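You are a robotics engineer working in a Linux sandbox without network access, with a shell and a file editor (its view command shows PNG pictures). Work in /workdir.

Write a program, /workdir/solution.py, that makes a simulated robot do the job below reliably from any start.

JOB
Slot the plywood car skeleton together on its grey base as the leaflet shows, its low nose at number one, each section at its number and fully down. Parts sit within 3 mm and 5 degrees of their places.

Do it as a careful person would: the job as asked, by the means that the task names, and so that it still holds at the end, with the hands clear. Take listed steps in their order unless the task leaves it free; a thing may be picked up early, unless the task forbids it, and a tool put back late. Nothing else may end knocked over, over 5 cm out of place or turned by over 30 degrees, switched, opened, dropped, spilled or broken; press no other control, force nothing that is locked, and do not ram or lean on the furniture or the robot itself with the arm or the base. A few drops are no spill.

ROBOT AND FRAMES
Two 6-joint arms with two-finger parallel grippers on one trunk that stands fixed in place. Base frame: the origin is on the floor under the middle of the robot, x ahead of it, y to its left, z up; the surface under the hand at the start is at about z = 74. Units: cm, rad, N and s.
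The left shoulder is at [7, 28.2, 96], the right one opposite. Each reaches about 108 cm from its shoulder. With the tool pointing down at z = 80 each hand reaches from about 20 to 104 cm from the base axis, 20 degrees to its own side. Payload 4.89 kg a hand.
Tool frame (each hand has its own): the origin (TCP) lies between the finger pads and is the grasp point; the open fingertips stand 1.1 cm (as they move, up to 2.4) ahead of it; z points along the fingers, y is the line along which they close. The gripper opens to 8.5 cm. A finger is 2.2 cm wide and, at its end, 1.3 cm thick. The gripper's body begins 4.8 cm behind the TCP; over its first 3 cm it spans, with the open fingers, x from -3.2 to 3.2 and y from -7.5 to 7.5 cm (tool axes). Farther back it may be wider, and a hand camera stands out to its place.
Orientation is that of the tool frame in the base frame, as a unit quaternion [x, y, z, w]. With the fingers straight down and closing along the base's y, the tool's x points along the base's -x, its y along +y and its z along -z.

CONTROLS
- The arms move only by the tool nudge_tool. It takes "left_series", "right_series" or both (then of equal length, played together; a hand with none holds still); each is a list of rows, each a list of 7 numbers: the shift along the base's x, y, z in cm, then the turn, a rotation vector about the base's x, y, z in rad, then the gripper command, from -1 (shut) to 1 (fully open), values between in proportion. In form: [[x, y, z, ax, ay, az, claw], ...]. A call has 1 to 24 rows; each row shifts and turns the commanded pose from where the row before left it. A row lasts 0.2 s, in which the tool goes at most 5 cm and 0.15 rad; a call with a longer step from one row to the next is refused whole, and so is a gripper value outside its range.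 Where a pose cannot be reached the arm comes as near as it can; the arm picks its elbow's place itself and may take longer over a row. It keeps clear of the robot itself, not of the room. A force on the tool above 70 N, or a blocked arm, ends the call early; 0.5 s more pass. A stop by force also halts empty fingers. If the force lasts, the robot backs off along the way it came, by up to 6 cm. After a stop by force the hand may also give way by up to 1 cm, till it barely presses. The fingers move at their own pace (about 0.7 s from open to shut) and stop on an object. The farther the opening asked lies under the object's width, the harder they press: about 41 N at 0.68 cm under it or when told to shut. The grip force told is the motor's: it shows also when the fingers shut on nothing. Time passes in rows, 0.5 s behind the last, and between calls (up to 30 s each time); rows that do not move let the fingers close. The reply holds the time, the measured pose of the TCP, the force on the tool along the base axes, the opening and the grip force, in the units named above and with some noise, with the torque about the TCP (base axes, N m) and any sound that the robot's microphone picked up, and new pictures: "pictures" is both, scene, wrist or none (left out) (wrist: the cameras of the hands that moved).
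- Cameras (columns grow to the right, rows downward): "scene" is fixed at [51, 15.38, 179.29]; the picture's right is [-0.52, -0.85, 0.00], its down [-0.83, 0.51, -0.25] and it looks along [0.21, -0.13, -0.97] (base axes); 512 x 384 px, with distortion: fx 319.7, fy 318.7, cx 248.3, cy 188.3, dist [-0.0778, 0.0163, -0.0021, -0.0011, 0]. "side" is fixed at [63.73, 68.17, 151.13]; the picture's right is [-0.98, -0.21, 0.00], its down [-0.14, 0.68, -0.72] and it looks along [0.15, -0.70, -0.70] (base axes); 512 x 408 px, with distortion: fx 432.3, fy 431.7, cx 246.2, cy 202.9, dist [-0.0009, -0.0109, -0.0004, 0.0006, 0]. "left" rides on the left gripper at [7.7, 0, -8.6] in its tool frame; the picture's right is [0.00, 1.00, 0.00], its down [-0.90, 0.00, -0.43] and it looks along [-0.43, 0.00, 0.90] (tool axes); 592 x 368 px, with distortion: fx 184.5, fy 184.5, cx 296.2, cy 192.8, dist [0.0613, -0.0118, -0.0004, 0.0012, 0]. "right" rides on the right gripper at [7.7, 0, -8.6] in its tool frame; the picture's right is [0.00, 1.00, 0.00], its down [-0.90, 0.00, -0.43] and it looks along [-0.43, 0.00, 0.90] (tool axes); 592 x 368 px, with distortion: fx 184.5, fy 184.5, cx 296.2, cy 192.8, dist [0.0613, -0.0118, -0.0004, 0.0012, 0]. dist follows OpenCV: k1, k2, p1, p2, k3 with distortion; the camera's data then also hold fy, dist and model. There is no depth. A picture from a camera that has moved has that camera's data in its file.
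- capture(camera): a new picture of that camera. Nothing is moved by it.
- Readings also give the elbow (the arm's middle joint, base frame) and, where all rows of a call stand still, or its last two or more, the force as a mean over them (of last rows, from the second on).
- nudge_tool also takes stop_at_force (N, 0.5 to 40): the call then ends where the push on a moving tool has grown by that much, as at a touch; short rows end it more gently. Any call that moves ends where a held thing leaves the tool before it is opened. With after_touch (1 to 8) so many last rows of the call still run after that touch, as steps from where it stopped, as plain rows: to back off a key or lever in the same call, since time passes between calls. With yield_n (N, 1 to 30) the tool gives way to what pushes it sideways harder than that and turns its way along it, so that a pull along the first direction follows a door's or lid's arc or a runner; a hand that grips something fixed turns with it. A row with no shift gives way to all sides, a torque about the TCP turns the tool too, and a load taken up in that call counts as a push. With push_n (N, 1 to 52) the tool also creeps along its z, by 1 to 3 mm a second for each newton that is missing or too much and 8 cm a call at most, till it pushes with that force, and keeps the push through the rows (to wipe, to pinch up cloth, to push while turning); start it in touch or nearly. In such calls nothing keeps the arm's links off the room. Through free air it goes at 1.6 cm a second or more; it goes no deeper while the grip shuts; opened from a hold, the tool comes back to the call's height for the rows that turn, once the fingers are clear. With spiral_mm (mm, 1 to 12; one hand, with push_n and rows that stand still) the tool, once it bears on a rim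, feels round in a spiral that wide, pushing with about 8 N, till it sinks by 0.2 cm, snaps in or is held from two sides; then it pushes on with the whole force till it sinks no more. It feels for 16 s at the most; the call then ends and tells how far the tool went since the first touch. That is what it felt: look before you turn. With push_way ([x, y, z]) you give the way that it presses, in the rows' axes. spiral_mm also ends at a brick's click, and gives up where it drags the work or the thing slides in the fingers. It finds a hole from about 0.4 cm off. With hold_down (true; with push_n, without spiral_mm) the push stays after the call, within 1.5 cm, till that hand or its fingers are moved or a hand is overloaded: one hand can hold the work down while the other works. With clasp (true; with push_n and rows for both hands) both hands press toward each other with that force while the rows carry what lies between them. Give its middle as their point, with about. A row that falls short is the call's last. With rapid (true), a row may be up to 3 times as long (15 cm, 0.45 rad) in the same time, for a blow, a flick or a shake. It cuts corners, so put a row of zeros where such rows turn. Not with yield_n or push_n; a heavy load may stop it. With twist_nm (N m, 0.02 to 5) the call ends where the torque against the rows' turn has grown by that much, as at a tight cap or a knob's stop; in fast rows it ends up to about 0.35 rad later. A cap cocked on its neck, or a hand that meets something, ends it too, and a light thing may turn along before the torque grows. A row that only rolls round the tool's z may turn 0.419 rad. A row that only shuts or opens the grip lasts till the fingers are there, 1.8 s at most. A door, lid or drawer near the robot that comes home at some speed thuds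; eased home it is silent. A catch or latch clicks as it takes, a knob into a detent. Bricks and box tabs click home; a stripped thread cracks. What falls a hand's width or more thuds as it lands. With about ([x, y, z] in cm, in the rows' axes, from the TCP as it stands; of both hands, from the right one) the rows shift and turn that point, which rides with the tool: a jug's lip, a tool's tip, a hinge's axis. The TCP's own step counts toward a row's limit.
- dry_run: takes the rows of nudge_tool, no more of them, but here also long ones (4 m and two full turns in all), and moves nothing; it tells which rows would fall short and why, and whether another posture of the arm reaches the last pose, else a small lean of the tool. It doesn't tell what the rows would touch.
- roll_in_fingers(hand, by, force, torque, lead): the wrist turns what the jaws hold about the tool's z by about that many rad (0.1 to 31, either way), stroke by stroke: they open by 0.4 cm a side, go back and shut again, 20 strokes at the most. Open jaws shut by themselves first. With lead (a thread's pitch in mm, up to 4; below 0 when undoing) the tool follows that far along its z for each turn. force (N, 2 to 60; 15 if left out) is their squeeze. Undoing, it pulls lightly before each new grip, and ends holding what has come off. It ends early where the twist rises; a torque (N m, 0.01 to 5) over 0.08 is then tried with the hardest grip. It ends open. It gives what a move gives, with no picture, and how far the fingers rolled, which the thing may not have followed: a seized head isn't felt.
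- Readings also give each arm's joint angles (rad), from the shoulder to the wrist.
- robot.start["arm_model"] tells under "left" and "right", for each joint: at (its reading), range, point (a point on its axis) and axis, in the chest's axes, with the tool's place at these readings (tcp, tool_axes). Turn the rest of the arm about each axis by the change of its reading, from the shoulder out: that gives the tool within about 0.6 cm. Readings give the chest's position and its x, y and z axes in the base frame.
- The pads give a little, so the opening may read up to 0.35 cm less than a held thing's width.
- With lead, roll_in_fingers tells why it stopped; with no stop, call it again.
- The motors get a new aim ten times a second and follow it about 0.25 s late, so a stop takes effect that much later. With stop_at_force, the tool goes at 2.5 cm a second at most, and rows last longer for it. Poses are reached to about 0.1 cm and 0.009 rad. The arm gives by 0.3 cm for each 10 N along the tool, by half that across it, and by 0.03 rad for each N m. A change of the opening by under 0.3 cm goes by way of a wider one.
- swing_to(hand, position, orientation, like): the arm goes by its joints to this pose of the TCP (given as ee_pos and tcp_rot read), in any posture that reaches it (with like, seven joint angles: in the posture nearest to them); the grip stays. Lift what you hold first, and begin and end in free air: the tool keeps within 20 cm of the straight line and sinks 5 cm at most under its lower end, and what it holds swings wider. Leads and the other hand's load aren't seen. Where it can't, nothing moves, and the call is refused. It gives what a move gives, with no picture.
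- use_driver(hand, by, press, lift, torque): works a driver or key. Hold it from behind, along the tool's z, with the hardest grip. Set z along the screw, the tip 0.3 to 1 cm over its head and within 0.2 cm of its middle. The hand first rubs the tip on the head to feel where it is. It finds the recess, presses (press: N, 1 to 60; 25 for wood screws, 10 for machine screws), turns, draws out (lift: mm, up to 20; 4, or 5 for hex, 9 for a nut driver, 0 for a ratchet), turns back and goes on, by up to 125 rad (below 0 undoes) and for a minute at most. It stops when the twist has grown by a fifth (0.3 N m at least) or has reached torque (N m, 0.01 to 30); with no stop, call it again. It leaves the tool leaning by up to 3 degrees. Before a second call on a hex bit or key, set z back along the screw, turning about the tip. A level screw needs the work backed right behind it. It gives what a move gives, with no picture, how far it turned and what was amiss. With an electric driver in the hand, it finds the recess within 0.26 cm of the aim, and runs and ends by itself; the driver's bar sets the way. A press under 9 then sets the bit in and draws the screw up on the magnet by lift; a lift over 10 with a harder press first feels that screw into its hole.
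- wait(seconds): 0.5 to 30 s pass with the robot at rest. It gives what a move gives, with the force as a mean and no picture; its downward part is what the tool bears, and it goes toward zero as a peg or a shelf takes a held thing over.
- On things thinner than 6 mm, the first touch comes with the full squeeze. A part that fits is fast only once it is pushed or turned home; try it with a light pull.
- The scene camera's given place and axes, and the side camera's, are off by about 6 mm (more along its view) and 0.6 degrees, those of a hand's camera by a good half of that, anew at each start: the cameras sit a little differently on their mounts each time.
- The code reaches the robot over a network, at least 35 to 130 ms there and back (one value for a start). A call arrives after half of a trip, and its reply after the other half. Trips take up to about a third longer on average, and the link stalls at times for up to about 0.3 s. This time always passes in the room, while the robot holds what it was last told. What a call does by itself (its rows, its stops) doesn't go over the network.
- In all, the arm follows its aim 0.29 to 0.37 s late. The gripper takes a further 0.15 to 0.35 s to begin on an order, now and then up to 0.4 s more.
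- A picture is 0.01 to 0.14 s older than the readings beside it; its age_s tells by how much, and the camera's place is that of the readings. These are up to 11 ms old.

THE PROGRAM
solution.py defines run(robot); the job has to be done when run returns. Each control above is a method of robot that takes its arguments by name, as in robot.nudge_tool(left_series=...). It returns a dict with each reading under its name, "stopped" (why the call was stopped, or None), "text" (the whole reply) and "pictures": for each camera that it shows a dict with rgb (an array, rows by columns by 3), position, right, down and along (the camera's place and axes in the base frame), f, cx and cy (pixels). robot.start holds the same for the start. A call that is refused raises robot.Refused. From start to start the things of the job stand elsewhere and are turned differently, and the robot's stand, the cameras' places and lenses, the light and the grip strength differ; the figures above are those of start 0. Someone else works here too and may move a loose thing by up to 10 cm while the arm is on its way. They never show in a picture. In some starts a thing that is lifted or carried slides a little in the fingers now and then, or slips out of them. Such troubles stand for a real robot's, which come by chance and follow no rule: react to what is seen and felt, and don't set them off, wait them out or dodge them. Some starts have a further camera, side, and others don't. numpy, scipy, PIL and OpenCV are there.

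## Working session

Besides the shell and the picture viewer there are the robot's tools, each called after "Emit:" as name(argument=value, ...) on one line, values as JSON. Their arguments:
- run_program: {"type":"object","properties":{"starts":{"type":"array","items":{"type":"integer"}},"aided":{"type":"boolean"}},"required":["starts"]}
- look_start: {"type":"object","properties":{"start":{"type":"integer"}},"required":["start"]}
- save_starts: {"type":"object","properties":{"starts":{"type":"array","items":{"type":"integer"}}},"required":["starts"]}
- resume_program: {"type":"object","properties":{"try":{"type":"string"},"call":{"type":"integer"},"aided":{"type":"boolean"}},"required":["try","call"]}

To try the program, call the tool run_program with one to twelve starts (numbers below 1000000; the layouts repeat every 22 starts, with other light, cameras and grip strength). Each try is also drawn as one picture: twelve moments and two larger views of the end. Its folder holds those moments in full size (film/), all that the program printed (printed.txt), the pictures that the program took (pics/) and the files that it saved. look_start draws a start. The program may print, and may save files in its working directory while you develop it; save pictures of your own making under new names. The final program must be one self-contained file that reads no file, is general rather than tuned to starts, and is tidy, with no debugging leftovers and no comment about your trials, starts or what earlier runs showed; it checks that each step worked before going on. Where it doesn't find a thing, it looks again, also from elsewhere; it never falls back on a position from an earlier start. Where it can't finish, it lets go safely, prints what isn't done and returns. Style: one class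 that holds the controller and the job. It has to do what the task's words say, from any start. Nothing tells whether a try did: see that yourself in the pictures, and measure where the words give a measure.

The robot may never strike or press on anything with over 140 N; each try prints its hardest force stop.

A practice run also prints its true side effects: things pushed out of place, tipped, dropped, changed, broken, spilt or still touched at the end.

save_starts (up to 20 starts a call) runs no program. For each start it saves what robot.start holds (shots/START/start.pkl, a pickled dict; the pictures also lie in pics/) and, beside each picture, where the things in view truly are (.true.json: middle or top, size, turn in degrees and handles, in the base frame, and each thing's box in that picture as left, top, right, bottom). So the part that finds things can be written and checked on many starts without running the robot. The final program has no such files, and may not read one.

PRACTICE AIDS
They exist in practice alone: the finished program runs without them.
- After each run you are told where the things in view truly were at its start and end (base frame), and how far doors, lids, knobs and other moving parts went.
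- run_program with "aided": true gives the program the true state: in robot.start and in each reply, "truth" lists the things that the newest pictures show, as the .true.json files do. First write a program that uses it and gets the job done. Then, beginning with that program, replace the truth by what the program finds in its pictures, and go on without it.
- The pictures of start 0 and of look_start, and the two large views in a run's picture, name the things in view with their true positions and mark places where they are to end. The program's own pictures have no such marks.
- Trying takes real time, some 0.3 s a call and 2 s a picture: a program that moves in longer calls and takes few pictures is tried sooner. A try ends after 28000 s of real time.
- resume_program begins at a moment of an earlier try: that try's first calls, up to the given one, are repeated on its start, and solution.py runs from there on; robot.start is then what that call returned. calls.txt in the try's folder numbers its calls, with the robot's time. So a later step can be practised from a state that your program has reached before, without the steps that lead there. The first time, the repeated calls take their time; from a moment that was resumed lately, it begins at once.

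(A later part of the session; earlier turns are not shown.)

View /workdir/w/films_21_120.png

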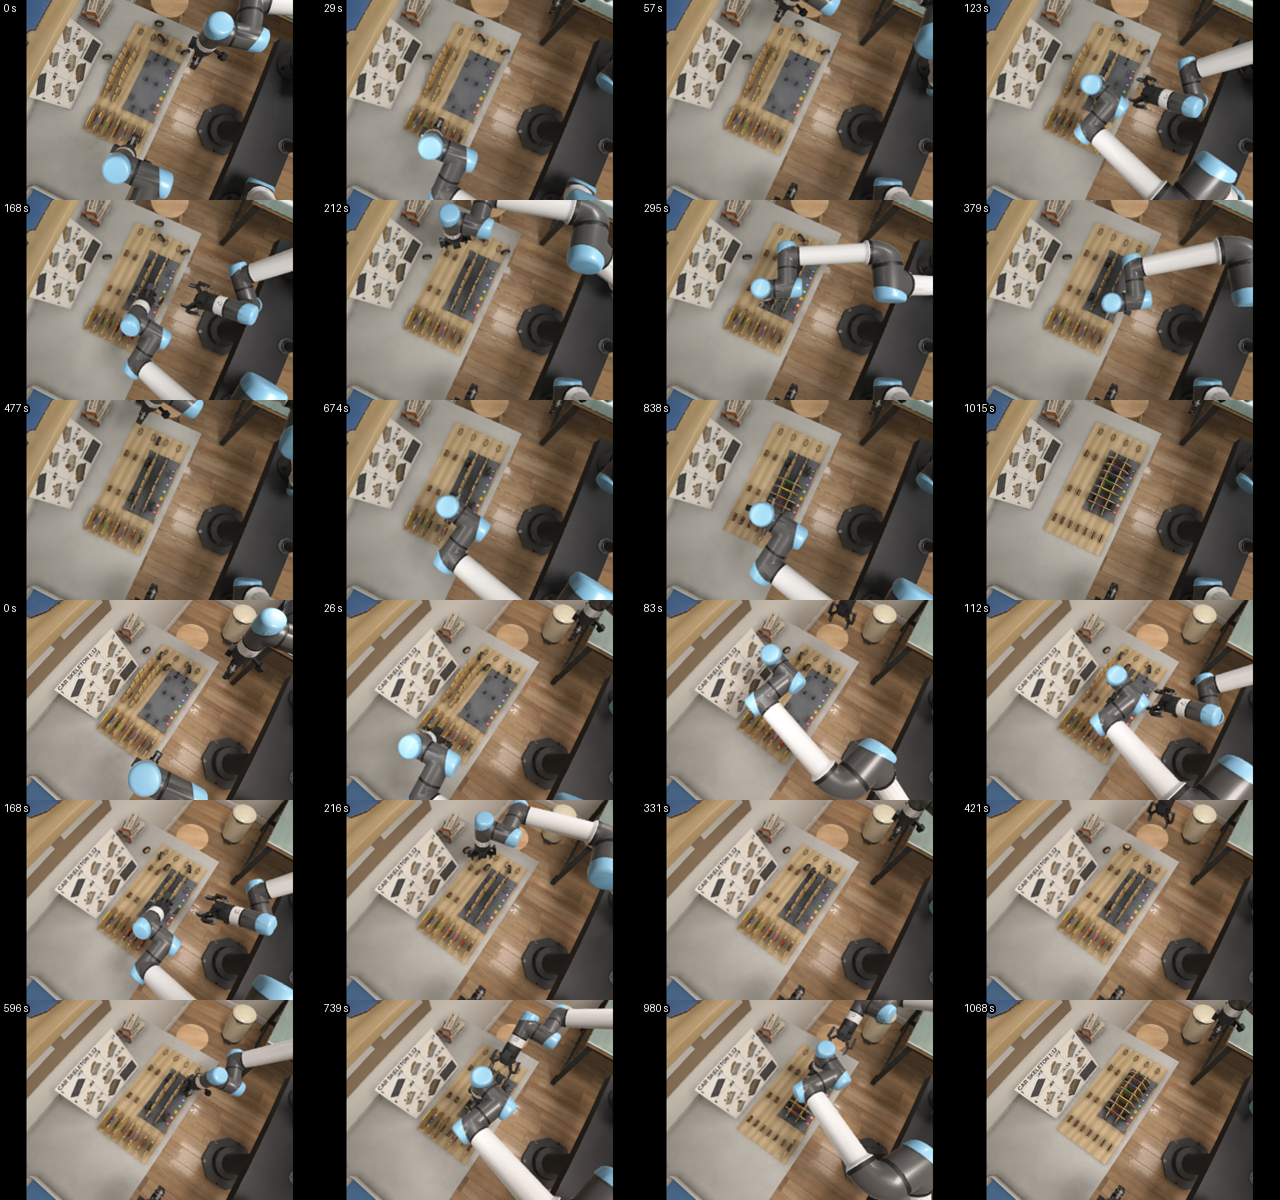

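View /workdir/w/film_109_zoom.png

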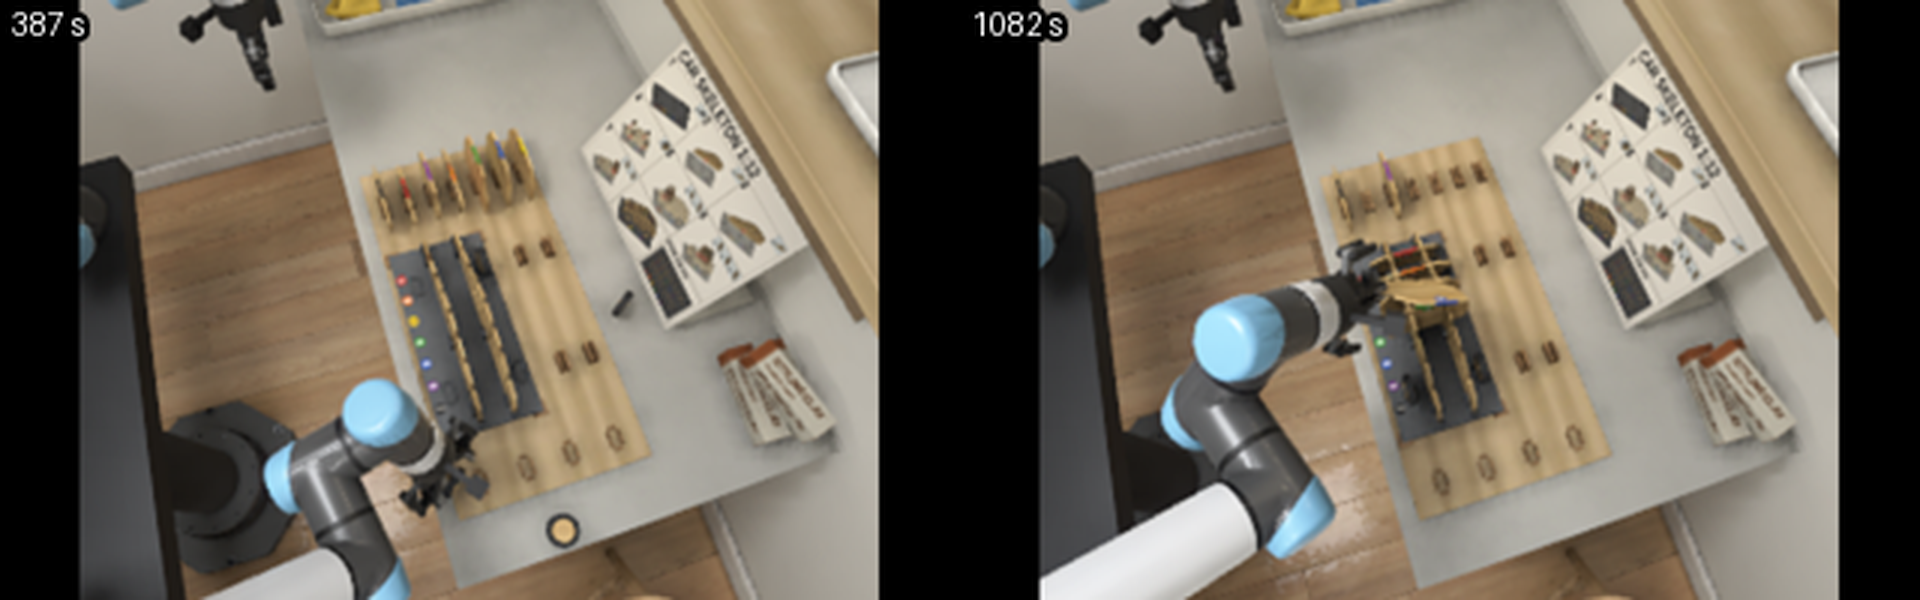

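```bash
cd /workdir && grep -n -B2 -A2 "robot.wait" solution.py; for s in 108 109 118 119 120; do echo "$s: $(grep ' wait' runs/037_start$s/calls.txt | tr '\n' ';')"; done; echo "reasons for such stops in the logged batches:"; grep -h -B3 -E "^#[0-9]+ .*wait|^#[0-9]+ wait" runs/03[46]_start*/log.txt | grep -o -E "(left|slid|slip|block|force)[^|]{0,70}" | sort | uniq -c | sort -rn | head -5; grep -h "^!! " runs/03[46]_start*/log.txt | sed 's/.*Error//' | sort | uniq -c | sort -rn | head
```

```text
1309-            stopped = self.readings["stopped"]
1310-            if stopped and "as much as was asked" not in stopped:
1311:                self.readings = self.robot.wait(seconds=1.5)
1312-                self.check_loads()
1313-                raise RuntimeError(stopped)
108: 142 327.6 s wait;
109: 125 265.4 s wait;397 916.4 s wait;
118: 195 431.3 s wait;
119: 265 612.2 s wait;393 948.3 s wait;
120: 123 270.1 s wait;177 397.1 s wait;
reasons for such stops in the logged batches:
     45 ('no wheel was found within reach')
      8 ('it slipped out of the fingers')
      4 ('it did not go down')
      3 ('it was not where it had been')
      1 ('it does not sit in its pocket')
      1 ('it does not sit in its place')
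```

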